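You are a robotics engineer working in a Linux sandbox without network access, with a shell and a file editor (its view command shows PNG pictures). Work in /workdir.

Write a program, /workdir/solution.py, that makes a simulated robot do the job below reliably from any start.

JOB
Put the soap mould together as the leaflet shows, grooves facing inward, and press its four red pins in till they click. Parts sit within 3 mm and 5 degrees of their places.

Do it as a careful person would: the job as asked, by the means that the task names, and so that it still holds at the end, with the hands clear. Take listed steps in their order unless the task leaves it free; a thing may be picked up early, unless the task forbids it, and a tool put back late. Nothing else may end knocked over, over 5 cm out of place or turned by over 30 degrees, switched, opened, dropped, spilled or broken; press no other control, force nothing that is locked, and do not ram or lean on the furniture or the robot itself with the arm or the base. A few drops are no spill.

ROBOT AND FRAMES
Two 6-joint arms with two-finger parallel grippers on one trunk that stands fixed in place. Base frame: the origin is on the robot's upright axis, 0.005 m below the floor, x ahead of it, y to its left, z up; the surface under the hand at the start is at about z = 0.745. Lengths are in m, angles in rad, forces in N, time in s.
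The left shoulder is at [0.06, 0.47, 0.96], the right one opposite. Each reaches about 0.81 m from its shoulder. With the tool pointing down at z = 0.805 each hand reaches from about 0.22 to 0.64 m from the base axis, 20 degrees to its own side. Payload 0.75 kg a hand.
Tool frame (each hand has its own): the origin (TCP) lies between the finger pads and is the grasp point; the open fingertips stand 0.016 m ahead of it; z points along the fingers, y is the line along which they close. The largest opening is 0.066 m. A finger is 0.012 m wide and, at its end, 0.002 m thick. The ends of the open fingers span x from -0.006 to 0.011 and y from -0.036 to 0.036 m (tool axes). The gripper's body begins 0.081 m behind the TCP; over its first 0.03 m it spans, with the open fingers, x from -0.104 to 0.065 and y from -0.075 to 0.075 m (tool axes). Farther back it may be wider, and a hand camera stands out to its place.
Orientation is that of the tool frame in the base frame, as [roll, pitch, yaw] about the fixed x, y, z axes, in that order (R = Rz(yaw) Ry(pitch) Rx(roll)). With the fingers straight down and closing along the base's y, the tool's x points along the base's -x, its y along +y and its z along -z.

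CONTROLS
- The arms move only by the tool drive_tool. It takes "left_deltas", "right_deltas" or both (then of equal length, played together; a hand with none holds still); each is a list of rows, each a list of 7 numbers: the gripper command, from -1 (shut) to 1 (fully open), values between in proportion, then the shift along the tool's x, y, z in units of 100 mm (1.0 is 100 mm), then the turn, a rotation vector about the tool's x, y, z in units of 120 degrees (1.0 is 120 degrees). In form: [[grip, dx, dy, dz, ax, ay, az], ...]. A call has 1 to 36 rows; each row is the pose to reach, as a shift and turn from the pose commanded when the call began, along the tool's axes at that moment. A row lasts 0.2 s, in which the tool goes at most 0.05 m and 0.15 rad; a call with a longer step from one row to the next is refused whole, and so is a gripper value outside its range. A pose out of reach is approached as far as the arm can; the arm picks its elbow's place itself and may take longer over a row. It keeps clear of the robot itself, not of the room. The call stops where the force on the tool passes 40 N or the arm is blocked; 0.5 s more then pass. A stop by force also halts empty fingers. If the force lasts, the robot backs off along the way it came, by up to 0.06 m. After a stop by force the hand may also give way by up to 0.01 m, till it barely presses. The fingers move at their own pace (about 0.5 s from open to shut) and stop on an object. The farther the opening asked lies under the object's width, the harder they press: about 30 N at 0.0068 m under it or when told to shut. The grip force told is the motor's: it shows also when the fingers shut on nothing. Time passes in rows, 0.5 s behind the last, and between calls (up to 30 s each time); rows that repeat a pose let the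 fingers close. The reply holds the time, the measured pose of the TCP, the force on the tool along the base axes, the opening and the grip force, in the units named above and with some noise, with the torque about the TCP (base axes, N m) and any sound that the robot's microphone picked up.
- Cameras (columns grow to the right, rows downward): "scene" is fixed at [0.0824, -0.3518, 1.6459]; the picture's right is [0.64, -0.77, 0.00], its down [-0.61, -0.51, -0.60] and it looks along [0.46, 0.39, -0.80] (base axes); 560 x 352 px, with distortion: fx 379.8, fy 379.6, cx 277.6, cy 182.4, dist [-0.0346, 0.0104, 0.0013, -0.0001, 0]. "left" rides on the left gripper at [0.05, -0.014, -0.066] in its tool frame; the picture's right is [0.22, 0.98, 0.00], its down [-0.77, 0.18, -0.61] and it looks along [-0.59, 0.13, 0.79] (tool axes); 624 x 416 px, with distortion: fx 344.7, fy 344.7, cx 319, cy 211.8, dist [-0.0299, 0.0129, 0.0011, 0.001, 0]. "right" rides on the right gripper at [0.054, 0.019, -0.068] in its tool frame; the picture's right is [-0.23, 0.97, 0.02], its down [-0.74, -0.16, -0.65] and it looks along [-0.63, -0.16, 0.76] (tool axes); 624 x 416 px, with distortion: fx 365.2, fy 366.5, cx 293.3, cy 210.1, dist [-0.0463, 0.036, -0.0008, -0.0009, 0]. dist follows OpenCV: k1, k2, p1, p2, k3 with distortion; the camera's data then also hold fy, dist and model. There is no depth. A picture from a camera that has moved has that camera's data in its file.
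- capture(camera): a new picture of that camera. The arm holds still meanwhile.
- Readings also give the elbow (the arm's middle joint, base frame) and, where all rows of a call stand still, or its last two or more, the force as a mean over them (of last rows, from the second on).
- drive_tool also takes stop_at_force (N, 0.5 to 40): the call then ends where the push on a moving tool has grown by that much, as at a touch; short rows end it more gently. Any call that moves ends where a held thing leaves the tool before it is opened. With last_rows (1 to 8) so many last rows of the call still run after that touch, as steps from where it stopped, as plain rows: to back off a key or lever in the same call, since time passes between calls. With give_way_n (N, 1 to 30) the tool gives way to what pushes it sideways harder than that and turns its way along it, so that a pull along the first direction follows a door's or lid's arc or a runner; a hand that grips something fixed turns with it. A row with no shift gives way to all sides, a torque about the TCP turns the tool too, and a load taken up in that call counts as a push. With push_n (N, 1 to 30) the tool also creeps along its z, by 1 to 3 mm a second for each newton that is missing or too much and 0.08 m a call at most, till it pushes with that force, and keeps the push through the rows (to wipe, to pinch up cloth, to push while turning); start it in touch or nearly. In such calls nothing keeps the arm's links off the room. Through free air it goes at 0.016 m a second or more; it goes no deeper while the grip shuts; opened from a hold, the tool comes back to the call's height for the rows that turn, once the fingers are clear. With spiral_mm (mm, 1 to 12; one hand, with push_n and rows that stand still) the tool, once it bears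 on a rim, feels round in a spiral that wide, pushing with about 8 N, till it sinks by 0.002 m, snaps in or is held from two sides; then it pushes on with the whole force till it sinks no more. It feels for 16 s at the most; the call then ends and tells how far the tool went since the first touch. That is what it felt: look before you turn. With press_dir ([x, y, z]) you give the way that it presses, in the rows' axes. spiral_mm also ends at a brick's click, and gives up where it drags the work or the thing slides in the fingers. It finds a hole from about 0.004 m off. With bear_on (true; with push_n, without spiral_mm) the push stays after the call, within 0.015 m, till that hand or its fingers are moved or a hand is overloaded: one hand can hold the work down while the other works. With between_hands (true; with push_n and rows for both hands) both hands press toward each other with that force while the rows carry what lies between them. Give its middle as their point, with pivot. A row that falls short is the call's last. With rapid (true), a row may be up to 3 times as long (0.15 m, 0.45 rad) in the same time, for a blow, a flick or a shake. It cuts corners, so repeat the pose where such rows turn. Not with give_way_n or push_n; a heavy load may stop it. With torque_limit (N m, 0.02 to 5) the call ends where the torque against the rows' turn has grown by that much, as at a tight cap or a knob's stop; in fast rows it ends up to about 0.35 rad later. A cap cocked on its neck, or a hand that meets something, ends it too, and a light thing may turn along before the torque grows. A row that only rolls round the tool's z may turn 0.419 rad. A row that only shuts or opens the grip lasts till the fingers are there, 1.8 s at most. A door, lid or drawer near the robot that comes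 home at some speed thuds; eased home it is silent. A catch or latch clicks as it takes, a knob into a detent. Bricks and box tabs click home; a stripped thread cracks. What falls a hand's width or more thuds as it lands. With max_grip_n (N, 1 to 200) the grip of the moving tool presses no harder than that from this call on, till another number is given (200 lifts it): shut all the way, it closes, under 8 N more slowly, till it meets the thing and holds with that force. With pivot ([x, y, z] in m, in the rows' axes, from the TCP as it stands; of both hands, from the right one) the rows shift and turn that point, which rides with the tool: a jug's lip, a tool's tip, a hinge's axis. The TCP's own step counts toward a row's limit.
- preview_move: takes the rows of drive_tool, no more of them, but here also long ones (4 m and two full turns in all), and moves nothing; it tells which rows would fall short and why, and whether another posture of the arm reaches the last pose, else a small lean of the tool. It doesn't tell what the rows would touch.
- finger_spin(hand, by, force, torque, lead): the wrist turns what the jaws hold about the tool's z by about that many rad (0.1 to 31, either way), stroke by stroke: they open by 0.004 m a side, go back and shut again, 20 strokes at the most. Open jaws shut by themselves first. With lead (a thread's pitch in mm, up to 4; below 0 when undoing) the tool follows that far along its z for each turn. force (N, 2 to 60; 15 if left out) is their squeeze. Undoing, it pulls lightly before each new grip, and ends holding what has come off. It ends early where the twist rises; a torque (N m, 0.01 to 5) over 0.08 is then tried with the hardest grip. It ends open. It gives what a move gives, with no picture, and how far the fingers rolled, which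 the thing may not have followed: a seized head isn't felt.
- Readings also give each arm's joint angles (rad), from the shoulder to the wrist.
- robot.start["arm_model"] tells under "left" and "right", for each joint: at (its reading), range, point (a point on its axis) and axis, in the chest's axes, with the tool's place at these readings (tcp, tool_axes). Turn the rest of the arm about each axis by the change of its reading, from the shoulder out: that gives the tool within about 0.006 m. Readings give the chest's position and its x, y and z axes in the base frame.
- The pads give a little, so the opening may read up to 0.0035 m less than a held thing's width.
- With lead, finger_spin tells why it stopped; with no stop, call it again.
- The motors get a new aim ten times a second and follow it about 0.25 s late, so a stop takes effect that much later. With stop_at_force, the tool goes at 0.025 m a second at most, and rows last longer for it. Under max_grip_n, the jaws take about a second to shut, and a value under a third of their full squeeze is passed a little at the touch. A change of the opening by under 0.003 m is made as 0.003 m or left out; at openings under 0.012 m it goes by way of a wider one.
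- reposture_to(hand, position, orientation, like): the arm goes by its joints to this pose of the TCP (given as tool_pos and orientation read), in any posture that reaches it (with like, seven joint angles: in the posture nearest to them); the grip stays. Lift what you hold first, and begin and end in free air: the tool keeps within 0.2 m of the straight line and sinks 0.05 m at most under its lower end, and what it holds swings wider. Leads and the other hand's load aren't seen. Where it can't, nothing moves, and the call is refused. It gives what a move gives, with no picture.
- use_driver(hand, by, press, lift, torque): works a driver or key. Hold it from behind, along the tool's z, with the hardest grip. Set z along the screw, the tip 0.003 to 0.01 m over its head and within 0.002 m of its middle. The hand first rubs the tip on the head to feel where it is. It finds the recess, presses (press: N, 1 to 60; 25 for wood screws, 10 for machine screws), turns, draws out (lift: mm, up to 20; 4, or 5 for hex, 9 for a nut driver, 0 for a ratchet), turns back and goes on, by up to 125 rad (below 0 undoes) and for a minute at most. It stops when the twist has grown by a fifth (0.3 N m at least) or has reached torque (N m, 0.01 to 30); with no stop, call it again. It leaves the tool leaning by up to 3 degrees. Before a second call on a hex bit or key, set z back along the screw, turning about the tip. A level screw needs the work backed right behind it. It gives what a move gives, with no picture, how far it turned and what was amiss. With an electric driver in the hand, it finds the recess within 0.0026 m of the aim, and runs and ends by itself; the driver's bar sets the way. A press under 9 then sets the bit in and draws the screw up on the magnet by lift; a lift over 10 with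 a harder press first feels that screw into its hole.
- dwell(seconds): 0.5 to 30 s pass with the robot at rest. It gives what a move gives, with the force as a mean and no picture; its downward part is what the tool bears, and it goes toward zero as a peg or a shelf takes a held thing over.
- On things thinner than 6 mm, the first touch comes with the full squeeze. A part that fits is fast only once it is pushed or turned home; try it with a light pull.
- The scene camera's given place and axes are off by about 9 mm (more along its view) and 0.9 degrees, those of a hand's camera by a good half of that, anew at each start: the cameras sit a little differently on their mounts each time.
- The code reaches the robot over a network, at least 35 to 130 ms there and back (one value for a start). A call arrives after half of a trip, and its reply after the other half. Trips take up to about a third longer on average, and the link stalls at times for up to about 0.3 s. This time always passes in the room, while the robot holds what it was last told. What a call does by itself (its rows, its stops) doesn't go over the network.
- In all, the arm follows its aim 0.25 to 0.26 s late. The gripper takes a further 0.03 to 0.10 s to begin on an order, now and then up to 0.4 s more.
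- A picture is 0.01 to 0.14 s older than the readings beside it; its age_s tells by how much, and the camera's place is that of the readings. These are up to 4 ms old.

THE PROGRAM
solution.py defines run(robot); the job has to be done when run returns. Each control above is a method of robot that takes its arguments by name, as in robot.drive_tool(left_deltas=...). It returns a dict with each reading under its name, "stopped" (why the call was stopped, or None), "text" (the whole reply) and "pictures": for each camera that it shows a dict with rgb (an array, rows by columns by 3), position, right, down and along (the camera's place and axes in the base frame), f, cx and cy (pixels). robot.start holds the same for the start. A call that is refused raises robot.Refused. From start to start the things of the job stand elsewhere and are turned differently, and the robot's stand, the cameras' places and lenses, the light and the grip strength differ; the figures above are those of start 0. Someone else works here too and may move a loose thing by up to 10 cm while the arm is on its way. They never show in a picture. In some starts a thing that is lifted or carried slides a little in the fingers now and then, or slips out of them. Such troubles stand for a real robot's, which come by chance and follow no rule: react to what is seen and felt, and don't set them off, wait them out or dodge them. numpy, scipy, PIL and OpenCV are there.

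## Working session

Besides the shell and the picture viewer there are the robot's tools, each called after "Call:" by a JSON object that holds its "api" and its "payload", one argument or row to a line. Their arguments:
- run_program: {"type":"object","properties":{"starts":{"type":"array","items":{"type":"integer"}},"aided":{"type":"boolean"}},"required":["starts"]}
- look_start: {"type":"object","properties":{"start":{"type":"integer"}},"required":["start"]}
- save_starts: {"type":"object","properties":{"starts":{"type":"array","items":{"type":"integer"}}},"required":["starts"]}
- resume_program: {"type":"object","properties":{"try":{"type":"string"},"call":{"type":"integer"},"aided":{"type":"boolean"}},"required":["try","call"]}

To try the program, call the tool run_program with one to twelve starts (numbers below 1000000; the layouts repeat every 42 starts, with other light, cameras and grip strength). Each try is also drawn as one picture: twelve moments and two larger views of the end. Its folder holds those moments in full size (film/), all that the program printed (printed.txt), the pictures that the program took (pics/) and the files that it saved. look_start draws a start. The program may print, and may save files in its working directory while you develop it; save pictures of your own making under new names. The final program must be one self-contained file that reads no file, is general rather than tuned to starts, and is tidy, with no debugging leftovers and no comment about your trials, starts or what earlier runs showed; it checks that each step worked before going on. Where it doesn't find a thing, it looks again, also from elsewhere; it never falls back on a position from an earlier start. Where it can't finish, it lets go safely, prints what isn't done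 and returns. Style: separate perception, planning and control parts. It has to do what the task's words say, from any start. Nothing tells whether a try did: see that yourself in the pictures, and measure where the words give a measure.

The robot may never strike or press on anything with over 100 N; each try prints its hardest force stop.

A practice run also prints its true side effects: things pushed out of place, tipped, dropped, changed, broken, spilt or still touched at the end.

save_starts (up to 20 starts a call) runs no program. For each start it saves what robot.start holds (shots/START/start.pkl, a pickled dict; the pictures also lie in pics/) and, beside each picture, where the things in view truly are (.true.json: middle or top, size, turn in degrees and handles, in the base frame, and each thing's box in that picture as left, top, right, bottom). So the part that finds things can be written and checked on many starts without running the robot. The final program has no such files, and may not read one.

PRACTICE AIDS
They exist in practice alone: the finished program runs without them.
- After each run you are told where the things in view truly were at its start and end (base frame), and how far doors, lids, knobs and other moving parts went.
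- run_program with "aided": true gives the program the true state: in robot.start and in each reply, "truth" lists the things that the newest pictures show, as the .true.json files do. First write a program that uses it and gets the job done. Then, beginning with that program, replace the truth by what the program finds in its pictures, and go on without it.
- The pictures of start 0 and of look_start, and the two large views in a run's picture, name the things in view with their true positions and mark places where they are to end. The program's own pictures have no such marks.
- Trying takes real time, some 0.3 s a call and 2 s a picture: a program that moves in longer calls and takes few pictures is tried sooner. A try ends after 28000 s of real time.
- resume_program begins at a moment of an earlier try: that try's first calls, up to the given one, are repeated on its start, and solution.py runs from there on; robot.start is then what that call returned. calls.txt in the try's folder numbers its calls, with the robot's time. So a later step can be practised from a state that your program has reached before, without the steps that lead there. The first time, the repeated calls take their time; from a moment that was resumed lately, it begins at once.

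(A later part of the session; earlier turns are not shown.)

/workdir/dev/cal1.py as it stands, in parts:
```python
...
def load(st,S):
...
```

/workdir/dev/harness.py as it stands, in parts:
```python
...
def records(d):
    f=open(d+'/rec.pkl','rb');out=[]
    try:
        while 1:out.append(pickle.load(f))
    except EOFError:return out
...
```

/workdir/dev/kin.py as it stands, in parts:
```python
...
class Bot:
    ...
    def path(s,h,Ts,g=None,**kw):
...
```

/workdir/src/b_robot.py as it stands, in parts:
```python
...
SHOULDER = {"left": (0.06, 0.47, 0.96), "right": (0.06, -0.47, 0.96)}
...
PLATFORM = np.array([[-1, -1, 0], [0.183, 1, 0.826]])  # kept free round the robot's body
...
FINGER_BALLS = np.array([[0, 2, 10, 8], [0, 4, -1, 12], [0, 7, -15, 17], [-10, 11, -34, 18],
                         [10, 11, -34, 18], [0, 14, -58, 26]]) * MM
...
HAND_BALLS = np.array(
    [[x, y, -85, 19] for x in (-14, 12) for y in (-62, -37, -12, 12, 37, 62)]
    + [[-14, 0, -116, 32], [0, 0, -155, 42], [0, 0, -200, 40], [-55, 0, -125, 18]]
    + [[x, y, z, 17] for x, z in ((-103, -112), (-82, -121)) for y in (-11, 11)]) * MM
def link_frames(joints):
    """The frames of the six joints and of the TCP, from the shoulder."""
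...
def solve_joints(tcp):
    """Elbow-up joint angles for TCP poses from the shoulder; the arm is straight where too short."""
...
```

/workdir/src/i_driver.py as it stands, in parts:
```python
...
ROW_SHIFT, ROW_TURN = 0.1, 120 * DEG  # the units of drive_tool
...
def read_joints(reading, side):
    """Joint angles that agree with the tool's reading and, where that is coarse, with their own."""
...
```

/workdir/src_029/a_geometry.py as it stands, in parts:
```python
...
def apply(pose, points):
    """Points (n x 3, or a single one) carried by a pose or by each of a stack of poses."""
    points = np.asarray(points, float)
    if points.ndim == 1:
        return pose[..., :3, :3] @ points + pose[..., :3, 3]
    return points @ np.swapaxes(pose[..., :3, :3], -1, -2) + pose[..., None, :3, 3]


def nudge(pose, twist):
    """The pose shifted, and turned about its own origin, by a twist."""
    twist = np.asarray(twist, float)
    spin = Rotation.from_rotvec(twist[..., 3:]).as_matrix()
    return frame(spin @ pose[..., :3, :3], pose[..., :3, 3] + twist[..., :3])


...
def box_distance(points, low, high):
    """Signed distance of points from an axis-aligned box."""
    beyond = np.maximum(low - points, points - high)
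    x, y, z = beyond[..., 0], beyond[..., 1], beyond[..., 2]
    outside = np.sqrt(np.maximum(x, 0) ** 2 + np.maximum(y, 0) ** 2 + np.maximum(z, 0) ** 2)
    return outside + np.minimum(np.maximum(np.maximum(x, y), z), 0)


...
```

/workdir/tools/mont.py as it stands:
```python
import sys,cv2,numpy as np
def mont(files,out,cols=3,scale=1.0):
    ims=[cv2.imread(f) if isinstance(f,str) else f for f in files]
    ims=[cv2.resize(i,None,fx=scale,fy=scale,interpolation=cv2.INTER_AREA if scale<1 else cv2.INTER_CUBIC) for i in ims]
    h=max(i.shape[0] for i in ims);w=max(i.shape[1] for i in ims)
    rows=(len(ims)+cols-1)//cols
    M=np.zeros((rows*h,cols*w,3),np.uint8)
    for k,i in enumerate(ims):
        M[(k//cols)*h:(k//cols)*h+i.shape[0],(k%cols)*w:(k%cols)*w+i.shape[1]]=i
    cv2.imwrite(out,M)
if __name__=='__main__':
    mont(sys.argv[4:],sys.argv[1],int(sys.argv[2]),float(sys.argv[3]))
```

```bash
cd /workdir && cat src/j_*.py
```

```text
# ==================================================================================================
# Control: looking, picking and handing over
# ==================================================================================================

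PADS = shift(z=0.01)  # where a hand grips, from its TCP
TIP = (0, 0, FINGERTIP)
HAND_AIM = np.array([2, 1, 2, 55, 100, 40])  # tolerances for an open hand, in mm and mrad
GUIDED_AIM = np.array([0.35, 0.35, 0.9, 40, 25, 10])  # and for work among the parts of the mould


class Skills:
    def __init__(self, driver, bench):
        self.driver, self.bench = driver, bench

    def go(self, arm, posture):
        """Takes an arm to a posture through free air, sending the other one to rest if need be."""
        other = self.bench.other(arm)
        crowded = gap_between(arm.balls(posture, loaded=True), other.balls()) < ELBOW_ROOM
        way = plan_transit(self.bench, arm, posture)
        if (crowded or way is None) and not other.load:
            if (away := plan_transit(self.bench, other, other.rest)) is not None:
                self.driver.transit(other, away)
                way = plan_transit(self.bench, arm, posture)
        if way is None:
            raise Setback(f"the {arm.side} arm finds no free way")
        self.driver.transit(arm, way)

    def stand_by(self, arm, postures, part=None):
        """Takes the free hand to where it can watch a part while the other arm takes some postures."""
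        self.driver.jaws[arm] = arm.opening = FULL_OPENING
        self.go(arm, plan_watch(self.bench, arm, postures, part))

    def look(self, arm, target, distance, earlier=()):
        self.driver.jaws[arm] = arm.opening = FULL_OPENING
        self.go(arm, plan_look(self.bench, arm, target, distance, earlier))
        return self.driver.capture(arm)

    def reach(self, arm, goal, laxity):
        """Takes the open hand straight to a pose, to within some multiple of the usual tolerances."""
        ran, touching = self.driver.glide(arm, goal, stop_at_force=20), self.driver.push[arm] > 5
        if not ran or touching and length(offset(arm.tool(), goal)[:3]) > 0.004:
            raise Setback(f"the {arm.side} hand met something")
        self.driver.hem_in(arm, touching)
        self.driver.settle(arm, PADS, goal @ PADS, laxity * HAND_AIM, tries=3)
        if length(offset(arm.tool() @ PADS, goal @ PADS)[:3]) > 0.008:
            raise Setback(f"the {arm.side} hand fell short")

    def rise(self, arm, height=HOVER):
        """Lifts the hand straight up by a height, or as far as the arm reaches."""
        goals = shift(z=np.linspace(0, height, 13)) @ arm.tool()
        self.driver.glide(arm, goals[np.cumprod(within_reach(arm, goals)).sum() - 1])

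    def grip(self, arm, part, width):
        self.driver.set_jaws(arm, 0, rows=4)
        note(" grip", arm.opening / MM, width / MM, self.driver.reading[f"{arm.side}_gripper_force"])  #DBG
        if not max(width - 0.0055, EMPTY_OPENING) < arm.opening < width + 0.003:
            self.driver.set_jaws(arm, max(width, arm.opening) + 0.012)
            raise Setback(f"the {arm.side} hand missed the {part.kind}")
        arm.load, arm.hold, arm.failures = part, inverse(arm.tool()) @ part.pose, 0

    def release(self, arm, room):
        arm.load = None
        self.driver.set_jaws(arm, min(arm.opening + room, FULL_OPENING), rows=3)
        self.driver.hem_in(arm, False)

    def take(self, arm, part, grasp):
        """Looks at a resting part twice, comes straight down on it and grips it."""
        driver, bench = self.driver, self.bench
        variant = pick_variants(part)[0][pick_costs(bench, arm, part, grasp[None]).argmin()]
        overview = self.look(arm, part.middle, 0.15 + 0.3 * part.size[0])
        if not track_part([overview], bench, part):
            raise Setback(f"the {part.kind} is not where it was")
        hovers = arm.solve(shift(z=HOVER + np.arange(4) * 0.02) @ part.pose @ variant @ grasp.poses)
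        self.go(arm, hovers[np.minimum(bench.clearance(*arm.balls(hovers)), 0.008).argmax()])
        close_up = driver.capture(arm)
        if not track_part([overview, close_up], bench, part) or belied([close_up], bench, [part]):
            raise Setback(f"the {part.kind} has been moved")
        goal = part.pose @ variant @ grasp.poses
        driver.jaws[arm] = pick_openings(bench, part, goal[None], grasp.widths[None])[0][0]
        goal = shift(z=max(bench.table - lowest_tip(goal, driver.jaws[arm]) - 0.5 * MM, 0)) @ goal
        self.reach(arm, shift(z=0.03) @ goal, 1.2)
        self.reach(arm, goal, 0.8)
        self.grip(arm, part, grasp.widths)
        arm.hold = arm.hold @ variant

    def pick(self, arm, part, grasp):
        self.take(arm, part, grasp)
        self.rise(arm, HOVER + 0.01)

    def slide(self, arm, part, grasp, motion):
        """Moves a part along the table without lifting it."""
        self.take(arm, part, grasp)
        try:
            self.driver.glide(arm, shift(z=0.001) @ motion @ arm.tool())
        finally:
            self.release(arm, 0.012)
        self.rise(arm)

    def hand_over(self, giver, grasp):
        driver, bench = self.driver, self.bench
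        taker, part = bench.other(giver), giver.load
        self.go(giver, giver.solve(plan_meeting(bench, giver, grasp) @ inverse(giver.hold)))
        self.stand_by(taker, [giver.joints])
        views = [driver.capture(taker), driver.capture(giver)]
        find_load(views, bench, giver, carried=True)
        self.go(taker, taker.solve(part.pose @ grasp.poses @ shift(z=-HOVER)))
        views.append(driver.capture(taker))
        found = find_load(views, bench, giver)
        keep("hold", views, part, bench.parts)  #DBG
        if not found:
            raise Setback(f"the {part.kind} cannot be made out in the {giver.side} hand")
        goal = part.pose @ grasp.poses
        driver.jaws[taker] = grasp.widths + 0.014
        try:
            self.reach(taker, goal @ shift(z=-0.03), 2)
            self.reach(taker, goal, 0.8)
            self.grip(taker, part, grasp.widths)
            self.release(giver, 0.018)
        finally:
            idle = giver if taker.load else taker
            driver.glide(idle, plan_retreat(bench, idle), LOADED_PACE)

    def put_down(self, arm, goal):
        driver, part = self.driver, arm.load
        self.go(arm, arm.solve(shift(z=HOVER + 0.02) @ goal))
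        for height in (0.02, *np.arange(0.012, -0.011, -0.003)):
            if not driver.glide(arm, shift(z=height) @ goal) or driver.push[arm] > 3:
                break
        self.release(arm, 0.02)
        part.pose = goal @ arm.hold
        self.rise(arm)

    def press_home(self, pin):
        """Bears down on a pin with the shut fingertips, harder and harder till it clicks."""
        driver, bench = self.driver, self.bench
        arm, goal = plan_press(bench, pin)
        edge = apply(inverse(goal), pin.top)
        driver.jaws[arm] = 0
        self.go(arm, arm.solve(shift(z=HOVER) @ goal))
        self.stand_by(bench.other(arm), [arm.joints, arm.solve(goal)], pin)
        self.inspect(pin)
        if pin.checked:
            return
        goal = shift(*pin.top - apply(goal, edge)) @ goal
        self.reach(arm, shift(z=0.006) @ goal, 0.7)
        driver.hem_in(arm)
        clicks, force, home = driver.clicks, 2, pin.top[2] - bench.misses(pin)[0, 2]
        point = apply(arm.tool(), edge)
        while driver.clicks == clicks and force < 36 and point[2] > home - 0.004:
            ran = driver.press(arm, point, np.r_[pin.top[:2], point[2] - 0.002], force)
            before, point = point, apply(arm.tool(), edge)
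            note(" press", force, driver.push[arm], (point - np.r_[pin.top[:2], home]) / MM, np.array(driver.reading[f"{arm.side}_ft_force"]))  #DBG
            sunk = before[2] - point[2]
            force = max(force + 3 * (sunk < 0.0015) - 3 * (sunk > 0.004), 2) if ran else np.inf
        if driver.clicks > clicks and force < 36:  # the catch takes a little short of home
            driver.press(arm, point, np.r_[pin.top[:2], point[2] - 0.002], force)
        pin.checked = driver.clicks > clicks or abs(point[2] - home) < 0.0035
        pin.pose = bench.seat_pose("pin", pin.seat) @ shift(z=0 if pin.checked else max(point[2] - home, 0))
        driver.press(arm, point, point + [0, 0, 0.006], -3)
        self.rise(arm)

    def coax_home(self, wall):
        """Gives a short wall that rests in the notches, or a wall under it, a push so that it drops home."""
        driver, bench = self.driver, self.bench
        arm, touch, opening, part, step = plan_coax(bench, wall)
        contact, back = inverse(part.pose) @ touch, shift(*-STAND_OFF * unit(step))
        wall.pushes += 1
        driver.jaws[arm] = opening
        self.go(arm, arm.solve(shift(z=HOVER) @ back @ touch))
        self.stand_by(bench.other(arm), [arm.joints, arm.solve(touch)], wall)
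        self.inspect(wall)
        if wall.checked:
            return
        touch = part.pose @ contact
        self.reach(arm, shift(z=0.03) @ back @ touch, 1.5)
        self.reach(arm, shift(z=0.002) @ back @ touch, 1)
        goal = shift(*step) @ shift(z=-0.4 * length(step)) @ touch  # sinking, so as not to hold the wall up
        driver.hem_in(arm)
        driver.glide(arm, goal, CREEPING_PACE)
        lag = np.inf
        for _ in range(2):
            point = apply(arm.tool(), TIP)
            left = apply(goal, TIP) - point
            note(" pushed", -left @ unit(step) / MM, -left / MM, np.array(driver.reading[f"{arm.side}_ft_force"]))  #DBG
            gain, lag = lag - left @ unit(step), left @ unit(step)
            if lag < 0.8 * MM or gain < 0.5 * MM:
                break
            driver.trim(arm, point, np.r_[left, 0, 0, 0], gauge(wall.pose, GUIDED_AIM), may_turn=False)
        note(" pushed", (apply(arm.tool(), TIP) - apply(goal, TIP)) @ unit(step) / MM, np.array(driver.reading[f"{arm.side}_ft_force"]))  #DBG
        driver.glide(arm, back @ arm.tool())
        self.rise(arm)
        self.inspect(wall)
        if not wall.checked and wall.pushes % 5 == 0:
            raise Setback("the short wall does not drop home")

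    def inspect(self, part):
        """Measures where a part that has been let go in the mould has come to rest."""
        bench = self.bench
        views = [self.driver.capture(arm) for arm in bench.arms]
        found = find_seated(views, bench, part)
        keep("placed", views, part, bench.parts)  #DBG
        if found:
            track_mould(views, bench)
            bench.judge(part)
        if not found or part.seat is None:
            raise Setback(f"the {part.kind} does not sit in its place")

    def draw_base(self, arm, tool, hook, distance):
        """Hooks the shut fingers behind the liner and draws the base toward the robot."""
        driver, base = self.driver, self.bench.base
        way, fingers = -base.pose[:3, 1], finger_points(0, np.linspace(FINGERTIP, 0, 17)).reshape(-1, 3)
        low = apply(inverse(base.pose) @ tool, fingers) - hook
        slack = low[low[:, 2] < LINER[2] * MM, 1].min()
        driver.jaws[arm] = 0
        self.go(arm, arm.solve(shift(z=HOVER) @ tool))
        self.reach(arm, shift(z=0.01) @ tool, 1.5)
        driver.glide(arm, shift(z=-0.004) @ tool)
        for aim in np.arange(0.004, slack + distance + 0.04, 0.004):
            ran = driver.drag(arm, shift(*aim * way) @ shift(z=-0.008) @ tool)
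            moved = arm.tool()[:3, 3] - tool[:3, 3]
            note(" drag", aim / MM, moved @ base.pose[:3, :3] / MM, np.array(driver.reading[f"{arm.side}_ft_force"]))  #DBG
            if not ran or moved @ way > slack + distance - 0.003:
                break
        base.pose = drawn(base, hook, moved @ way - slack)
        self.rise(arm)


# ==================================================================================================
# Control: setting a part into its seat while the other hand's camera watches
# ==================================================================================================

OVER, UNDER = 0.0022, 0.0028  # how far over a gate a part is centred, and how far under it is then sent
STEP_DOWN = 0.005  # so little that a part which is caught bears only a few newtons
FLOOR, LEDGE = (0.0, "base"), (LAP, "long wall")  # the seat and the notches' floor, taken as gates
HEAD_START = 0.005  # by which one end of a bar goes in before the other
LODGING = 5  # mm by which a short wall is set toward the robot, so that the notches guide and bear it
AIR_AIM = np.array([2, 2, 2, 15, 8, 3.5])  # tolerances for a bar in free air, in mm and mrad
PIN_AIM = np.array([2, 2, 2, 14, 14, 200])


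class Fitting:
    """One hand's work of setting its load into a seat.

    The part is turned only in free air; among the other parts it is guided by pure shifts.
    """

    def __init__(self, skills, arm, index):
        self.skills, self.driver, self.bench = skills, skills.driver, skills.bench
        self.arm, self.part, self.index = arm, arm.load, index
        self.gates = GATES[self.part.kind][:1 if self.part.kind == "short wall" else None]
        self.catches = dict.fromkeys([*self.gates, FLOOR, LEDGE], 0)  # how often it was caught at each
        self.seen = False  # whether the part has been made out since it was carried
        self.choose_variant(0)
        self.aim_at(self.gates[0])

    def choose_variant(self, reluctance):
        arm, variants = self.arm, seat_variants(self.part)[0]
        costs = place_costs(self.bench, arm, self.part, self.index, grasp_of(arm), 0.03)[:, 0]
        costs += reluctance * travel(arm.joints, arm.solve(self.seat @ variants @ inverse(arm.hold)))
        if not np.isfinite(costs.min()):
            raise Setback(f"the {self.part.kind} has slid too far in the fingers")
        self.variant = variants[costs.argmin()]

    def aim_at(self, gate):
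        """Aims at a gate: clear of the liner, and elsewhere a little otherwise after each catch."""
        count = self.catches[gate]
        spiral = 0.15 * count * np.array([np.cos(2.4 * count), np.sin(2.4 * count)])
        self.aside = MM * np.array([0, -0.7 - 0.5 * min(count, 4)] if gate[1] == "base" else spiral)
        if self.part.kind == "short wall":
            sideways = -0.6 if gate == LEDGE else 0.35 * (-1) ** count * ((count % 7 + 1) // 2)
            self.aside = MM * np.array([-LODGING * SEATS["short wall"][self.index][1, 0], sideways])
        self.gate, self.level = gate, gate[0] * MM * self.part.scale

    @property
    def seat(self):
        return self.bench.seat_pose(self.part.kind, self.index)

    def goal(self, height, tilt=0.0):
        """Where the part should be with its lower end at a height over the gate."""
        height += self.level + abs(tilt) * CORNER_Y * MM
        berth = self.bench.berth(self.part.kind, self.index, self.gate)
        return berth @ shift(*self.aside, height) @ turn("y", tilt) @ self.variant

    def leads(self):
        """The part's points that are to pass the gate, and their ways to where they are to pass it."""
        passing = self.seat @ shift(*self.aside, self.level) @ self.variant
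        proper, actual = self.bench.crossings(self.part.kind, self.index, self.gate)
        points = apply(self.part.pose @ inverse(passing), proper)
        return points, actual - points

    def heights(self):
        return -self.leads()[1][:, 2]

    def pending(self):
        """Which of these points are not through: still over the gate, or gone down beside it."""
        astray = np.abs(self.leads()[1] @ self.seat[:3, :2]) / MM
        return (self.heights() > -1.2 * MM) | (astray > (8, 2.5 if "divider" in self.part.kind else 8)).any(1)

    def watch(self):
        """Measures the part and the mould anew; tells whether the part was made out."""
        views = [self.driver.capture(arm) for arm in self.bench.arms]
        found = find_load(views, self.bench, self.arm, carried=not self.seen)
        self.seen |= found
        keep("watch", views, self.part, self.bench.parts)  #DBG
        track_mould(views, self.bench, self.arm if found else None)
        note(" AT", self.level / MM, -self.leads()[1] @ self.seat[:3, :3] / MM, "push", self.driver.push[self.arm], "" if found else "BLIND")  #DBG
        keep("watch", views, self.part, self.bench.parts)  #DBG
        return found

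    def approach(self):
        arm, watcher = self.arm, self.bench.other(self.arm)
        heights = OVER, -self.level, HOVER + 0.015 - self.level
        postures = [arm.solve(self.goal(height) @ inverse(arm.hold)) for height in heights]
        self.skills.go(arm, postures[-1])
        self.skills.stand_by(watcher, postures)
        self.watch()
        self.choose_variant(1.0)

    def slant(self):
        """The tilt that sends one end ahead: that which is farther from the hand."""
        if self.part.kind in ("pin", "long wall"):
            return 0.0
        side = -np.copysign(1, (self.variant @ inverse(self.arm.hold) @ PADS)[0, 3])
        return side * HEAD_START / length(np.subtract(*self.leads()[0]))

    def line_up(self):
        """Turns the part to suit its seat while it sinks through free air, the joints' play taken up."""
        arm, driver = self.arm, self.driver
        driver.hem_in(arm, False)
        for laxity in (1, 1.3, 1.8):
            tilt, tolerances = self.slant(), laxity * (PIN_AIM if self.part.kind == "pin" else AIR_AIM)
            for height in (0.036, 0.024):
                driver.glide(arm, self.goal(height, tilt) @ inverse(arm.hold))
            if not self.watch():
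                raise Setback(f"the {self.part.kind} cannot be made out in the {arm.side} hand")
            for height in np.linspace(self.heights().min() - 0.003, 0.008, 5):
                if driver.settle(arm, arm.hold, self.goal(height, self.slant()), tolerances, tries=1):
                    return

    def guide(self, height, leading=slice(None), force=2, trims=4):
        """Shifts the part till its leading points are a height over the gate, or under it, or it bears."""
        def wanted():
            ways = self.leads()[1][leading]
            return np.r_[ways.mean(0)[:2], height + (ways[:, 2].min() if height < 0 else ways[:, 2].max())]

        for extra in range(-int(abs(wanted()[2]) / STEP_DOWN), trims + 1):
            point, way, extra = self.leads()[0][leading].mean(0), wanted(), max(extra, 0)
            centred = length(way[:2]) < (0.4 + 0.06 * extra) * MM
            if way[2] > -1 * MM if height < 0 else centred and abs(way[2]) < 1.5 * MM:
                break
            way[2] = np.clip(way[2] - 0.6 * MM * extra * (height < 0), -STEP_DOWN, 2 * STEP_DOWN)
            self.driver.hem_in(self.arm, self.gate != self.gates[0] or self.heights().min() + way[2] < 1.5 * MM)
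            self.driver.trim(self.arm, point, np.r_[way, 0, 0, 0], gauge(self.seat, GUIDED_AIM), may_turn=False)
            note("  guide", height / MM, -self.leads()[1] @ self.seat[:3, :3] / MM, self.driver.push[self.arm])  #DBG
            lag = self.leads()[0][leading, 2].mean() - point[2] - way[2]
            if lag > 1.5 * MM and self.driver.push[self.arm] > force:
                break

    def thread(self, gate):
        """Takes the part through a gate, its lower end first; tells whether the way down is open."""
        first = gate == self.gates[0]
        self.aim_at(gate)
        for _ in range(4):
            pending, heights = self.pending(), self.heights()
            if not pending.any():
                break
            leading = pending & ((heights < heights[pending].min() + 0.0025) | (gate[1] == "base"))
            if not 0.8 * MM < heights[leading].min() < 0.006:
                self.guide(0.005, leading, trims=0)
                self.watch()
            self.guide(OVER, leading, trims=7)
            for depth in (UNDER, 1.6 * UNDER):  # farther, if it is too near the gate to tell
                self.guide(-min(depth, self.level), leading, force=2 if first and pending.all() else 3.5)
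                self.watch()
                if not -2 * MM < self.heights()[leading].max() < -0.6 * MM:
                    break
            if self.pending()[leading].any():
                note("CAUGHT", self.part.kind, self.index, self.gate[0], leading, self.pending())  #DBG
                self.catches[gate] += 1
                if first and self.pending().all() or abs(self.part.pose[2, 0]) > 0.07:
                    return False
            self.aim_at(gate)
        note("THROUGH", self.part.kind, self.index, self.gate[0], self.pending(), "attempt", self.catches[gate])  #DBG
        return not self.pending().any()

    def go_in(self):
        for _ in range(7):
            self.line_up()
            if all(self.thread(gate) for gate in self.gates):
                return
            self.aim_at(self.gates[0])
            self.guide(0.005, trims=0)
        raise Setback(f"the {self.part.kind} does not go in")

    def set_down(self):
        if self.part.kind == "pin":  # it would jam if it were held all the way
            return self.guide(0.012 - self.level)
        if self.part.kind == "short wall":  # it finds its laps best by its own weight
            self.aim_at(LEDGE)
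            return self.guide(OVER, trims=1)
        self.aim_at(FLOOR)
        if self.part.kind != "long wall":
            self.aside = np.zeros(2)
            return self.guide(-0.1 * MM, force=5)
        for inward in (0.15 * MM, 0.8 * MM):  # till an end lies against the liner
            self.aside = np.array([0, inward])
            self.guide(0)
            self.watch()
            gaps = self.leads()[1] @ self.seat[:3, 1] - inward
            if gaps.min() < 0 or gaps.max() < 0.8 * MM:
                break

    def let_go(self):
        part = self.part
        self.skills.release(self.arm, 0.026 if part.kind == "long wall" else 0.014)
        part.pose, part.seat = part.pose @ inverse(self.variant), self.index
        self.skills.rise(self.arm)

    def perform(self):
        self.approach()
        checkpoint(self.skills.job, "over")  #DBG
        try:
            self.go_in()
            self.set_down()
        except Setback:
            self.aim_at(self.gates[0])
            if not self.pending().any():  # to lift it now could carry other parts along
                self.let_go()
            raise
        self.let_go()
        if self.part.kind != "pin":
            self.driver.set_jaws(self.arm, FULL_OPENING, rows=1)
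            self.skills.inspect(self.part)
```

```bash
cd /workdir && grep -h -B3 -A3 "robot's body" runs/033_start88/printed.txt runs/033_start89/printed.txt | cut -c1-260; grep -l "robot's body" runs/*/printed.txt; cat dev/calls.py; du -sh runs; du -sh runs/* | sort -h | tail -5
```

```text
# calls.py CK side from to : tool place, force, push per call
exec(open('/workdir/dev/load.py').read())
ck,side,a,b=sys.argv[1:5]
j=undump(ck);B=j.bench;arm=B.arms[SIDES.index(side)]
for c,n,kw,r in records(os.path.dirname(ck)):
    if int(a)<=c<=int(b) and n!='capture' and side+'_deltas' in kw:
        j.driver.take_in(r);rows=np.array(kw[side+'_deltas'])
        print(c,(arm.tool()[:3,3]*1e3).round(1),'cmd',(arm.tool()[:3,:3]@rows[-1,1:4]*100).round(1),len(rows),'F',r[side+'_ft_force'],'push',round(j.driver.push[arm],1),'open',r[side+'_opening'],'q',arm.joints.round(2),str(r['stopped'])[:70])
36G	runs
1019M	runs/033_start89
1021M	runs/033_start91
1.1G	runs/033_start101
1.3G	runs/033_start93
1.3G	runs/033_start95
```

```bash
cd /workdir && cat dev/harness.py; cat tools/build.py; cat dev/act_drop.py; cat tools/ov.sh tools/n.sh
```

```text
import numpy as np,cv2,pickle,os,sys,time,json,glob,traceback,io
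G=None;LOG=None;STATE={'call':0,'time':0,'truth':None}
def fmt(x):
    if isinstance(x,(float,np.floating)):return f'{x:.3f}'
    if isinstance(x,np.ndarray):return '['+' '.join(f'{v:.1f}' for v in x.ravel())+']'
    return str(x)
def note(*a):
    s=f"{STATE['call']:4d} {STATE['time']:6.1f} "+' '.join(fmt(x) for x in a)
    if LOG:LOG.write(s+'\n');LOG.flush()
    else:print(s)
def draw(view,parts,scene=None,zoom=1,mask=False):
    im=cv2.resize(view.rgb[:,:,::-1],None,fx=zoom,fy=zoom,interpolation=cv2.INTER_CUBIC).copy()
    for t in G['trace_all']([view],parts,scene or parts,3):
        w=t.match(1.)[1]
        for p,a,b in zip(t.origin,w,t.weight):
            if b>0:cv2.circle(im,(int((p[0]+.5)*zoom*16-8),int((p[1]+.5)*zoom*16-8)),14,(0,255,0) if a>.3*b else(255,0,255),-1,16,4)
    if mask:cv2.drawContours(im,[c*zoom for c in cv2.findContours(view.hidden,cv2.RETR_LIST,1)[0]],-1,(0,255,255))
    return im
class P(pickle.Pickler):
    def persistent_id(s,o):
        if isinstance(o,Recorder):return 'robot'
        if isinstance(o,type) and o.__module__==G['__name__'] and G.get(o.__name__) is o:return o.__name__
class U(pickle.Unpickler):
    def persistent_load(s,n):return STATE.get('robot') if n=='robot' else G[n]
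def dump(o,f):
    with open(f,'wb') as h:P(h).dump(o)
def undump(f):return U(open(f,'rb')).load()
def checkpoint(job,name):
    if LOG:note('CHECKPOINT',name);dump(job,f"ck_{STATE['call']:04d}_{name.replace(' ','_')}.pkl")
def keep(name,*o):
    if LOG:dump(o,f"k_{STATE['call']:04d}_{name.replace(' ','_')}.pkl")
class Recorder:
    def __init__(s,robot):s.robot=robot;s.start=robot.start;s.Refused=robot.Refused;s.f=open('rec.pkl','wb');s.put('start',{},robot.start)
    def put(s,n,kw,r):
        r=dict(r);r['pictures']={c:{k:v for k,v in p.items() if k!='rgb'} for c,p in r.get('pictures',{}).items()}
        pickle.dump((STATE['call'],n,kw,r),s.f);s.f.flush()
    def __getattr__(s,n):
        def call(**kw):
            try:r=getattr(s.robot,n)(**kw)
            except Exception as e:note('REFUSED',e);raise
            STATE['call']+=1;STATE['time']=r.get('time',STATE['time']);STATE['truth']=r.get('truth');s.put(n,kw,r)
            if n!='capture':
                ex=[l for l in r['text'].split('\n') if not l.startswith(('time','left_','right_','chest')) and 'joints allow' not in l and 'so far' not in l]
                if ex or r['stopped']:note('TEXT',r['stopped'],ex)
            return r
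        return call
STOP=99
def main(robot,g,run,resume=None,action=None,stop=99):
    global G,LOG,STOP
    STOP=int(stop)
    G=g;LOG=open('notes.txt','w');t=time.process_time();t0=time.time()
    if resume:STATE['call']=int(os.path.basename(resume).split('_')[1])
    R=STATE['robot']=Recorder(robot)
    try:
        if resume:
            note('RESUME',resume);job=undump(resume)
            if action:exec(compile(open(action).read(),action,'exec'),G);G['act'](job)
            else:job.work()
        elif action:exec(compile(open(action).read(),action,'exec'),G);G['act'](G['Job'](R))
        else:run(R)
    except Exception:note('CRASH',traceback.format_exc());print(traceback.format_exc()[-600:])
    finally:note('END cpu',time.process_time()-t,'real',time.time()-t0)
def records(d):
    f=open(d+'/rec.pkl','rb');out=[]
    try:
        while 1:out.append(pickle.load(f))
    except EOFError:return out
def gdesc(part,g):
    P=g.poses;tip=P[:3,3]+.016*P[:3,2]
    if part.kind=='pin':return f"h{tip[2]*1e3:.0f} a{np.degrees(np.arccos(-P[2,2])):.0f}{'u' if P[2,0]>0 else 'd'}"
    return f"x{tip[0]*1e3:.0f} z{tip[2]*1e3:.0f} t{np.degrees(np.arctan2(-P[0,2],-P[2,2])):.0f}{'u' if P[2,0]>0 else 'd'}"+(' flat' if abs(P[2,1])>.5 else '')
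def rdesc(s):return f"{s.cost:.1f} {s.part.kind} {s.action} {s.arm.side[0].upper()} "+(str(s.target) if s.action=='fit' else fmt(s.target[:3,3]*1e3) if s.action=='put down' else gdesc(s.part,s.target))+(' at '+fmt(s.part.middle[:2]*1e3) if s.action=='pick' else '')
"""build.py final | [resume=ck.pkl] [action=file.py]"""
import sys,glob,re
src='\n\n'.join(open(f).read() for f in sorted(glob.glob('/workdir/src/[a-z]_*.py')))
if 'final' in sys.argv:
    src=''.join(l for l in src.splitlines(True) if '#DBG' not in l)
else:
    o=dict(a.split('=') for a in sys.argv[1:]);o={k:v if k=='stop' else glob.glob('/workdir/'+v)[0] for k,v in o.items()};print(o)
    src+=f'''

import sys;sys.path.insert(0,'/workdir/dev');import harness
from harness import note,checkpoint,keep
cv2.setNumThreads(1)
_run=run
def run(robot):harness.main(robot,globals(),_run,**{o!r})
'''
compile(src,'solution.py','exec')
open('/workdir/solution.py','w').write(src);print(len(src.splitlines()),'lines')
import ast,builtins,dis,types
tree=ast.parse(src);g={}
if 'final' in sys.argv:exec(compile(src,'s','exec'),g)
else:exec(compile(src.split('\nimport sys;')[0],'s','exec'),g);g.update(dict.fromkeys('note checkpoint keep harness _run sys'.split()))
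def walk(c):
    for i in dis.get_instructions(c):
        if i.opname=='LOAD_GLOBAL' and i.argval not in g and not hasattr(builtins,i.argval):print('UNDEFINED',i.argval,c.co_name)
    for k in c.co_consts:
        if isinstance(k,types.CodeType):walk(k)
walk(compile(src,'s','exec'))
N=list(ast.walk(tree))
defined={n.attr for n in N if isinstance(n,ast.Attribute) and isinstance(n.ctx,ast.Store)}|{n.name for n in N if isinstance(n,ast.FunctionDef)}|{n.target.id for n in N if isinstance(n,ast.AnnAssign)}|{'softness'}
for n in N:
    if isinstance(n,ast.Attribute) and ast.unparse(n.value).split('.')[-1] in('self','bench','driver','skills','arm','part','pin','view','step') and n.attr not in defined:print('NO ATTR',ast.unparse(n),n.lineno)
used={n.id for n in N if isinstance(n,ast.Name) and isinstance(n.ctx,ast.Load)}|{n.attr for n in N if isinstance(n,ast.Attribute) and isinstance(n.ctx,ast.Load)}
un=[k for k in list(g)+list(defined) if k not in used and not k.startswith('_') and k not in('run','sys')]
if un:print('UNUSED',sorted(set(un)))
def act(job):
    bench,skills,driver=job.bench,job.skills,job.driver
    job.get_bearings();job.take_stock()
    rng=np.random.default_rng(int(abs(bench.base.pose[0,3])*1e6))
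    def drop(kind,where):
        try:
            step=Router(bench,kind).next_step([1]);arm=step.arm
            skills.pick(arm,step.part,step.target)
            if where=='seat':
                f=[arm.solve(shift(z=0.06)@bench.seat_pose(kind,1)@v@inverse(arm.hold)) for v in (np.eye(4),turn('z',np.pi))]
                skills.go(arm,max(f,key=joint_margin))
            else:
                p=arm.load.pose;driver.glide(arm,p@turn('z',rng.normal()*.04)@shift(y=rng.normal()*.004)@turn('x',rng.normal()*(.25 if 'wall' in kind else .05))@inverse(arm.hold))
            part=arm.load;skills.release(arm,0.05);bench.parts.remove(part);skills.rise(arm)
        except Setback as e:note('SETBACK',e);job.get_clear()
    def survey():
        job.take_stock();checkpoint(job,'dropped')
    drop('short divider','here');drop('long wall','seat');drop('short wall','here');survey()
    drop('long divider','here');drop('short wall','seat');survey()
#!/bin/bash
# ov.sh RUN : one line per start
for r in runs/$1_*; do echo -n "${r#runs/}: "; grep -E "ROUTE|THROUGH|SETBACK|snap|CRASH|END|thud|force" $r/notes.txt | sed -E 's/^ *([0-9]+) +[0-9.]+ +/\1 /; s/^[0-9]+ THROUGH .* attempt (.*)/\1/; s/^([0-9]+) ROUTE ([0-9]+)\.. (.)[a-z]* ?(.)[a-z]* pick (.).*/|\1 \3\4\2\5/; s/^[0-9]+ ROUTE .* hand over.*/>/; s/^[0-9]+ ROUTE .* put down.*/_/; s/^[0-9]+ ROUTE .* fit . (.).*/#\1:/; s/^([0-9]+) SETBACK (the |there is )?(.*)/[\1 \3]/; s/^.*heard: snap.*/*/; s/^([0-9]+) .*thud.*/(\1 thud)/; s/^([0-9]+) TEXT.*force.*/(\1 F)/; s/cannot be made out in the/unseen/; s/long divider/ld/; s/short divider/sd/; s/ arm cannot reach that far/ reach/; s/END cpu ([0-9]+).* real ([0-9]+).*/END \1 \2/' | tr '\n' ' '; echo; done
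#!/bin/bash
# n.sh run from to [pattern]
awk -v a=$2 -v b=$3 '$1>=a && $1<=b' runs/$1/notes.txt | grep -E "${4:- AT |CAUGHT|THROUGH|feel|SETBACK|press|TEXT}" | sed -E 's/^ *([0-9]+) +[0-9.]+ +/\1 /; s/([0-9]\.[0-9]{2})[0-9]/\1/g' | cut -c1-${W:-170}
```

```bash
cd /workdir && grep -h "robot's body" runs/*/notes.txt | cut -c1-260; grep -l "robot's body" runs/*/notes.txt; ls runs/033_start88/ck*; ls runs/033_start89/ck*setback*; grep -h "TEXT" runs/033*/notes.txt | sed -E 's/^ *[0-9]+ +[0-9.]+ //; s/[0-9.]+/N/g' | cut -c1-150 | sort | uniq -c | sort -rn | head -20
```

```text
 594  745.1 TEXT None ["right hand out of reach, approached as far as the arm can: row 3 (row 3: the arm would meet the robot's body; short by 0.009 m and 0.0 rad)"]
 595  745.9 TEXT None ["right hand out of reach, approached as far as the arm can: row 1 (row 1: the arm would meet the robot's body; short by 0.004 m and 0.0 rad)"]
 596  746.7 TEXT None ["right hand out of reach, approached as far as the arm can: row 1 (row 1: the arm would meet the robot's body; short by 0.004 m and 0.0 rad)"]
 597  747.5 TEXT None ["right hand out of reach, approached as far as the arm can: row 1 (row 1: the arm would meet the robot's body; short by 0.005 m and 0.0 rad)"]
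 598  748.5 TEXT None ["right hand out of reach, approached as far as the arm can: row 2 (row 2: the arm would meet the robot's body; short by 0.01 m and 0.0 rad)"]
 599  749.4 TEXT None ["right hand out of reach, approached as far as the arm can: row 1 (row 1: the arm would meet the robot's body; short by 0.005 m and 0.0 rad)"]
 600  750.2 TEXT None ["right hand out of reach, approached as far as the arm can: row 1 (row 1: the arm would meet the robot's body; short by 0.004 m and 0.0 rad)"]
 601  751.0 TEXT None ["right hand out of reach, approached as far as the arm can: row 1 (row 1: the arm would meet the robot's body; short by 0.005 m and 0.0 rad)"]
 724  985.4 TEXT None ["right hand out of reach, approached as far as the arm can: row 3 (row 3: the arm would meet the robot's body; short by 0.01 m and 0.017 rad)"]
 725  986.2 TEXT None ["right hand out of reach, approached as far as the arm can: row 1 (row 1: the arm would meet the robot's body; short by 0.004 m and 0.0 rad)"]
 726  987.0 TEXT None ["right hand out of reach, approached as far as the arm can: row 1 (row 1: the arm would meet the robot's body; short by 0.005 m and 0.0 rad)"]
 727  987.8 TEXT None ["right hand out of reach, approached as far as the arm can: row 1 (row 1: the arm would meet the robot's body; short by 0.004 m and 0.0 rad)"]
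 728  988.9 TEXT None ["right hand out of reach, approached as far as the arm can: row 2 (row 2: the arm would meet the robot's body; short by 0.01 m and 0.0 rad)"]
 729  989.7 TEXT None ["right hand out of reach, approached as far as the arm can: row 1 (row 1: the arm would meet the robot's body; short by 0.005 m and 0.0 rad)"]
 730  990.5 TEXT None ["right hand out of reach, approached as far as the arm can: row 1 (row 1: the arm would meet the robot's body; short by 0.005 m and 0.0 rad)"]
 731  991.3 TEXT None ["right hand out of reach, approached as far as the arm can: row 1 (row 1: the arm would meet the robot's body; short by 0.005 m and 0.0 rad)"]
 795 1114.0 TEXT None ["right hand out of reach, approached as far as the arm can: row 3 (row 3: the arm would meet the robot's body; short by 0.009 m and 0.0 rad)"]
 796 1114.8 TEXT None ["right hand out of reach, approached as far as the arm can: row 1 (row 1: the arm would meet the robot's body; short by 0.003 m and 0.0 rad)"]
 797 1115.7 TEXT None ["right hand out of reach, approached as far as the arm can: row 1 (row 1: the arm would meet the robot's body; short by 0.004 m and 0.0 rad)"]
 799 1117.5 TEXT None ["right hand out of reach, approached as far as the arm can: row 2 (row 2: the arm would meet the robot's body; short by 0.011 m and 0.0 rad)"]
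 800 1118.3 TEXT None ["right hand out of reach, approached as far as the arm can: row 1 (row 1: the arm would meet the robot's body; short by 0.004 m and 0.0 rad)"]
 801 1119.2 TEXT None ["right hand out of reach, approached as far as the arm can: row 1 (row 1: the arm would meet the robot's body; short by 0.005 m and 0.0 rad)"]
 802 1120.0 TEXT None ["right hand out of reach, approached as far as the arm can: row 1 (row 1: the arm would meet the robot's body; short by 0.005 m and 0.0 rad)"]
 115  227.6 TEXT None ["right hand out of reach, approached as far as the arm can: row 11 (row 11: the arm would meet the robot's body; short by 0.02 m and 0.14 rad)"]
  95  198.6 TEXT None ["right hand out of reach, approached as far as the arm can: row 19 (row 19: the arm would meet the robot's body; short by 0.019 m and 0.14 rad)"]
  90  173.1 TEXT None ["right hand out of reach, approached as far as the arm can: row 11 (row 11: the arm would meet the robot's body; short by 0.018 m and 0.14 rad)"]
 400  694.0 TEXT None ["right hand out of reach, approached as far as the arm can: row 6 (row 6: the arm would meet the robot's body; short by 0.006 m and 0.0 rad)"]
runs/026_start5/notes.txt
runs/029_start57/notes.txt
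runs/033_start88/notes.txt
runs/033_start89/notes.txt
runs/033_start99/notes.txt
runs/033_start88/ck_0056_step0.pkl
runs/033_start88/ck_0082_step0.pkl
runs/033_start88/ck_0090_step0.pkl
runs/033_start88/ck_0096_setback.pkl
runs/033_start88/ck_0101_step0.pkl
runs/033_start88/ck_0115_step0.pkl
runs/033_start88/ck_0119_over.pkl
runs/033_start88/ck_0148_step1.pkl
runs/033_start88/ck_0158_step1.pkl
runs/033_start88/ck_0162_over.pkl
runs/033_start88/ck_0190_step2.pkl
runs/033_start88/ck_0198_step2.pkl
runs/033_start88/ck_0203_over.pkl
runs/033_start88/ck_0247_step2.pkl
runs/033_start88/ck_0262_step3.pkl
runs/033_start88/ck_0271_step3.pkl
runs/033_start88/ck_0284_step3.pkl
runs/033_start88/ck_0288_over.pkl
runs/033_start88/ck_0320_step3.pkl
runs/033_start88/ck_0332_step3.pkl
runs/033_start88/ck_0345_step4.pkl
runs/033_start88/ck_0358_step4.pkl
runs/033_start88/ck_0366_step4.pkl
runs/033_start88/ck_0370_over.pkl
runs/033_start88/ck_0396_step4.pkl
runs/033_start88/ck_0417_step5.pkl
runs/033_start88/ck_0426_step5.pkl
runs/033_start88/ck_0430_over.pkl
runs/033_start88/ck_0454_step5.pkl
runs/033_start88/ck_0477_step6.pkl
runs/033_start88/ck_0487_step6.pkl
runs/033_start88/ck_0491_over.pkl
runs/033_start88/ck_0517_step6.pkl
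runs/033_start88/ck_0541_step7.pkl
runs/033_start88/ck_0549_step7.pkl
runs/033_start88/ck_0553_over.pkl
runs/033_start88/ck_0579_step7.pkl
runs/033_start88/ck_0603_step8.pkl
runs/033_start88/ck_0613_step8.pkl
runs/033_start88/ck_0618_over.pkl
runs/033_start88/ck_0655_step9.pkl
runs/033_start88/ck_0663_step9.pkl
runs/033_start88/ck_0668_over.pkl
runs/033_start88/ck_0713_step10.pkl
runs/033_start88/ck_0723_step10.pkl
runs/033_start88/ck_0727_over.pkl
runs/033_start88/ck_0768_step11.pkl
runs/033_start88/ck_0778_step11.pkl
runs/033_start88/ck_0782_over.pkl
runs/033_start88/ck_0823_step12.pkl
runs/033_start88/ck_0832_step12.pkl
runs/033_start88/ck_0844_step12.pkl
runs/033_start88/ck_0848_over.pkl
runs/033_start88/ck_0900_step13.pkl
runs/033_start88/ck_0908_step13.pkl
runs/033_start88/ck_0922_step13.pkl
runs/033_start88/ck_0926_over.pkl
runs/033_start88/ck_1054_step14.pkl
runs/033_start88/ck_1062_step14.pkl
runs/033_start89/ck_0091_setback.pkl
runs/033_start89/ck_0143_setback.pkl
runs/033_start89/ck_0269_setback.pkl
     44 TEXT None ['heard: snap']
      3 TEXT None ["right hand out of reach, approached as far as the arm can: row N (row N: the arm would meet the robot's body; short by N m and N rad)"]
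      2 TEXT stopped in row N (left hand): the held thing left the tool; the commanded pose is now the measured one ['stopped in row N (left hand): the held t
      2 TEXT stopped in row N (left hand): the force on the tool passed its limit at N N (the readings are from after the stop); the commanded pose is now the
      1 TEXT stopped in row N (right hand): the held thing left the tool; the commanded pose is now the measured one ['stopped in row N (right hand): the held
      1 TEXT stopped in row N (right hand): the force on the tool passed its limit at N N (the readings are from after the stop); the commanded pose is now th
```

```bash
cd /workdir && cat dev/load.py | head -60; cat dev/near.py; cat tmp/r.py
```

```text
import sys,pickle,glob,time,os;sys.path[:0]=['/workdir/dev','/workdir/tools']
from mont import mont
for _f in sorted(glob.glob('/workdir/src/[a-z]_*.py')):exec(compile(open(_f).read(),_f,'exec'))
np.set_printoptions(linewidth=200,suppress=True,precision=2)
import harness
from harness import note,draw,checkpoint,keep,undump,dump,records
harness.G=globals()
NAMES={'long mould wall':'long wall','short mould wall':'short wall','long divider':'long divider','short divider':'short divider','locking pin':'pin','pin block':'block','divider holder':'holder','mould base':'base','soap mould leaflet':'leaflet'}
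SHAPES["guard"]=Shape().add_solid((1000,200,260),"white")
def truth_of(d,upto=1e9):
    T={}
    for c,n,kw,r in records(d):
        if c>upto:break
        for t in r.get('truth') or []:
            if not any(k[0]==t['name'] and length(np.subtract(k[1],t['centre']))<.004 for k in T):T[(t['name'],tuple(t['centre']))]=t
    return list(T.values())
def true_parts(d,base):
    T=truth_of(d);b=[t for t in T if t['name']=='mould base'][0]
    f=lambda t:shift(*t['centre'][:2],t['foot_top_z'][0])@turn('z',t['yaw']*DEG)
    M=base.pose@inverse(f(b));out=[]
    for t in T:
        p=Part(NAMES[t['name']],M@f(t),base.scale);p.t=t;p.c=apply(M,t['centre']);out.append(p)
    return out
def surveys():
    for f in sorted(glob.glob('/workdir/runs/0*_*/ck_*survey.pkl')):
        j=undump(f)
        if len(j.cal)>10:yield os.path.dirname(f),j
class Friction:pass
Part.checked=False
def plan_pic(j,views,area=None,step=0.001,parts=None):
    b=j.bench;area=WORKSPACE if area is None else area
    top=TopView(b.table+0.015,step,area);im=np.uint8(top.blend(views,lambda v:v.rgb.astype(np.float32)))[:,:,::-1].copy()
    for p in parts or b.parts:
        for box in (p.shape.boxes if p.kind=='pin' else [(p.shape.low,p.shape.high)]):
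            c=apply(p.pose,grid(*zip(*box))*p.scale)[:,:2]
            cv2.polylines(im,[cv2.convexHull(np.int32((c-area[0])/step))],True,(255,0,255))
    return np.ascontiguousarray(im.swapaxes(0,1)[::-1,::-1])
Bench.setbacks=0;Bench.dice=np.random.default_rng(0)
def quiet():globals()['note']=lambda *a:0
Bench.fence=np.array([0.2,-0.98,0]),0.62
Arm.failures=0
Bench.homes={}
Part.pushes=0
Arm.tint=0
Part.askew=False
# near.py CK side from to : nearest things per call
exec(open('/workdir/dev/load.py').read())
ck,side,a,b=sys.argv[1:5]
j=undump(ck);B=j.bench;arm=B.arms[SIDES.index(side)]
for c,n,kw,r in records(os.path.dirname(ck)):
    if int(a)<=c<=int(b) and n!='capture':
        for x in B.arms:x.joints=read_joints(r,x.side);x.opening=r[x.side+'_opening']
        C,R=arm.balls();out=[('platform',box_distance(C,*PLATFORM)-R),('table',C[:,2]-B.table-R)]+[(p.kind,p.distance(C)-R) for p in B.resting]
        oc,orr=B.other(arm).balls();out.append(('arm',(length(C[:,None]-oc)-orr).min(1)-R))
        print(c,(arm.tool()[:3,3]*1e3).round(),round(arm.opening*1e3),[(k,int(g.argmin()),round(float(g.min())*1e3)) for k,g in sorted(out,key=lambda o:o[1].min())[:4]],'fingers',(finger_room(B,arm.tool()[None],np.array([arm.opening]),[])*1e3).round(1))
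import sys;sys.path.insert(0,'dev')
from load import *
_n=note
import load
def nn(*a):
    if a[0]==' push plan':_n(*a)
    if a[0]==' COAX':print('   ',a[2],a[3],end='')
load.note=nn
for d in sys.argv[1:]:
    job=undump(sorted(glob.glob(d+'/ck_*step2.pkl'))[0]);bench=job.bench;bench.setbacks=0
    print(d,bench.base.pose[:3,3],yaw_of(bench.base.pose)/DEG)
    far=[p for p in bench.parts if p.kind=='long wall' and p.seat==0][0];far.pose=bench.seat_pose('long wall',0)@shift(y=-.0026)
    for index in (0,1):
        s=-SEATS["short wall"][index][1,0]
        seat=bench.seat_pose("short wall",index)
        for name,pose in (("far up",seat@shift(-s*.0015,0,.011)@turn("y",s*.115)),):
            w=Part("short wall",pose,bench.base.scale,index);bench.parts.append(w)
            t=time.time()
            try:plan_coax(bench,w)
            except Setback as e:print(e)
            bench.parts.remove(w)
print(round(time.time()-t,1))
```

```bash
cd /workdir && export OPENBLAS_NUM_THREADS=1 && cat > dev/t_body.py <<'EOF'
exec(open('/workdir/dev/load.py').read())
import re
hand=np.vstack([FINGER_BALLS+[0,.033,0,0],(FINGER_BALLS+[0,.033,0,0])*[1,-1,1,1],[[.05,0,-.075,.016]],HAND_BALLS])
ok=[];bad=[]
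for d in sorted(glob.glob('runs/0[23]*_*')):
    if not os.path.exists(d+'/rec.pkl'):continue
    last=None
    for c,n,kw,r in records(d):
        if n=='drive_tool' and last is not None:
            side='left' if 'left_deltas' in kw else 'right'
            rows=np.array(kw[side+'_deltas'])
            T=link_frames(read_joints(last,side))[-1]@nudge(np.eye(4),np.c_[rows[:,1:4]*.1,rows[:,4:]*ROW_TURN])
            C=apply(T,hand[:,:3]);g=np.hypot(C[...,0],C[...,1])-hand[:,3]
            m=re.search(r"row (\d+): the arm would meet the robot's body",r['text'])
            if m:
                k=int(m[1])-1;b=g[k].argmin()
                if '026' not in d or c==594:print(d,c,side,k,'tcp',(T[k,:3,3]+SHOULDER[side]).round(3),'axis gap',g[k].min().round(3),'ball',b,C[k,b].round(3),'q',solve_joints(T[k]),'platform',(box_distance(C[k]+SHOULDER[side],*PLATFORM)-hand[:,3]).min().round(3),'| neighbours',g.min(1)[max(k-2,0):k+3].round(3))
            else:
                k=g.min(1).argmin();ok.append((g.min(),d,c,side,C[k,g[k].argmin()].round(3)))
        if n!='capture':last=r
ok.sort(key=lambda o:o[0])
for o in ok[:12]:print(o)
print(len(ok),np.percentile([o[0] for o in ok],[.01,.1,.5,1,2,5]))
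EOF
python dev/t_body.py
```

```text
runs/026_start5 594 right 2 tcp [ 0.28 -0.08  0.81] axis gap 0.291 ball 29 [ 0.14  0.27 -0.1 ] q [ 1.26  0.45  2.05 -1.23  0.53 -2.18] platform -0.008 | neighbours [0.29 0.29 0.29 0.29]
runs/029_start57 115 right 10 tcp [ 0.1  -0.43  0.94] axis gap 0.042 ball 6 [ 0.05  0.   -0.01] q [ 0.64 -0.1   2.51  0.04  1.79  0.28] platform 0.08 | neighbours [0.08 0.06 0.04 0.03 0.02]
runs/033_start88 95 right 18 tcp [ 0.16 -0.43  0.93] axis gap 0.066 ball 0 [ 0.06  0.04 -0.04] q [ 0.97  0.07  2.43 -0.29  1.75 -0.09] platform 0.043 | neighbours [0.1  0.08 0.07 0.05 0.04]
runs/033_start89 90 right 10 tcp [ 0.1  -0.43  0.94] axis gap 0.041 ball 6 [ 0.05  0.   -0.01] q [ 0.64 -0.1   2.51  0.03  1.8   0.28] platform 0.078 | neighbours [0.07 0.06 0.04 0.03 0.02]
runs/033_start99 400 right 5 tcp [ 0.3  -0.1   0.79] axis gap 0.377 ball 30 [ 0.11  0.38 -0.1 ] q [ 1.24  0.84  1.36 -0.57  1.46 -2.05] platform 0.007 | neighbours [0.38 0.38 0.38]
(np.float64(0.061367929964740366), 'runs/033_start89', 91, 'right', array([ 0.07,  0.01, -0.01]))
(np.float64(0.061967876980377125), 'runs/029_start57', 116, 'right', array([ 0.07,  0.01, -0.02]))
(np.float64(0.08166213275532128), 'runs/028_start9', 93, 'right', array([0.09, 0.01, 0.08]))
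(np.float64(0.08314208186595728), 'runs/029_start8', 613, 'right', array([0.09, 0.02, 0.07]))
(np.float64(0.08346048714855153), 'runs/024_start4', 372, 'right', array([0.09, 0.02, 0.07]))
(np.float64(0.08401182986697658), 'runs/026_start9', 267, 'right', array([0.09, 0.01, 0.08]))
(np.float64(0.08436008000155623), 'runs/029_start57', 117, 'right', array([ 0.09,  0.03, -0.02]))
(np.float64(0.08476243607286771), 'runs/033_start93', 93, 'right', array([0.09, 0.02, 0.08]))
(np.float64(0.08575854326818469), 'runs/026_start4', 144, 'right', array([0.09, 0.02, 0.07]))
(np.float64(0.08577817308467689), 'runs/033_start88', 96, 'right', array([ 0.05,  0.08, -0.03]))
(np.float64(0.08723969547235708), 'runs/024_start4', 171, 'right', array([0.09, 0.02, 0.07]))
(np.float64(0.08915040695037207), 'runs/030_start7', 244, 'right', array([0.09, 0.06, 0.12]))
46920 [0.08 0.16 0.18 0.18 0.18 0.21]
```

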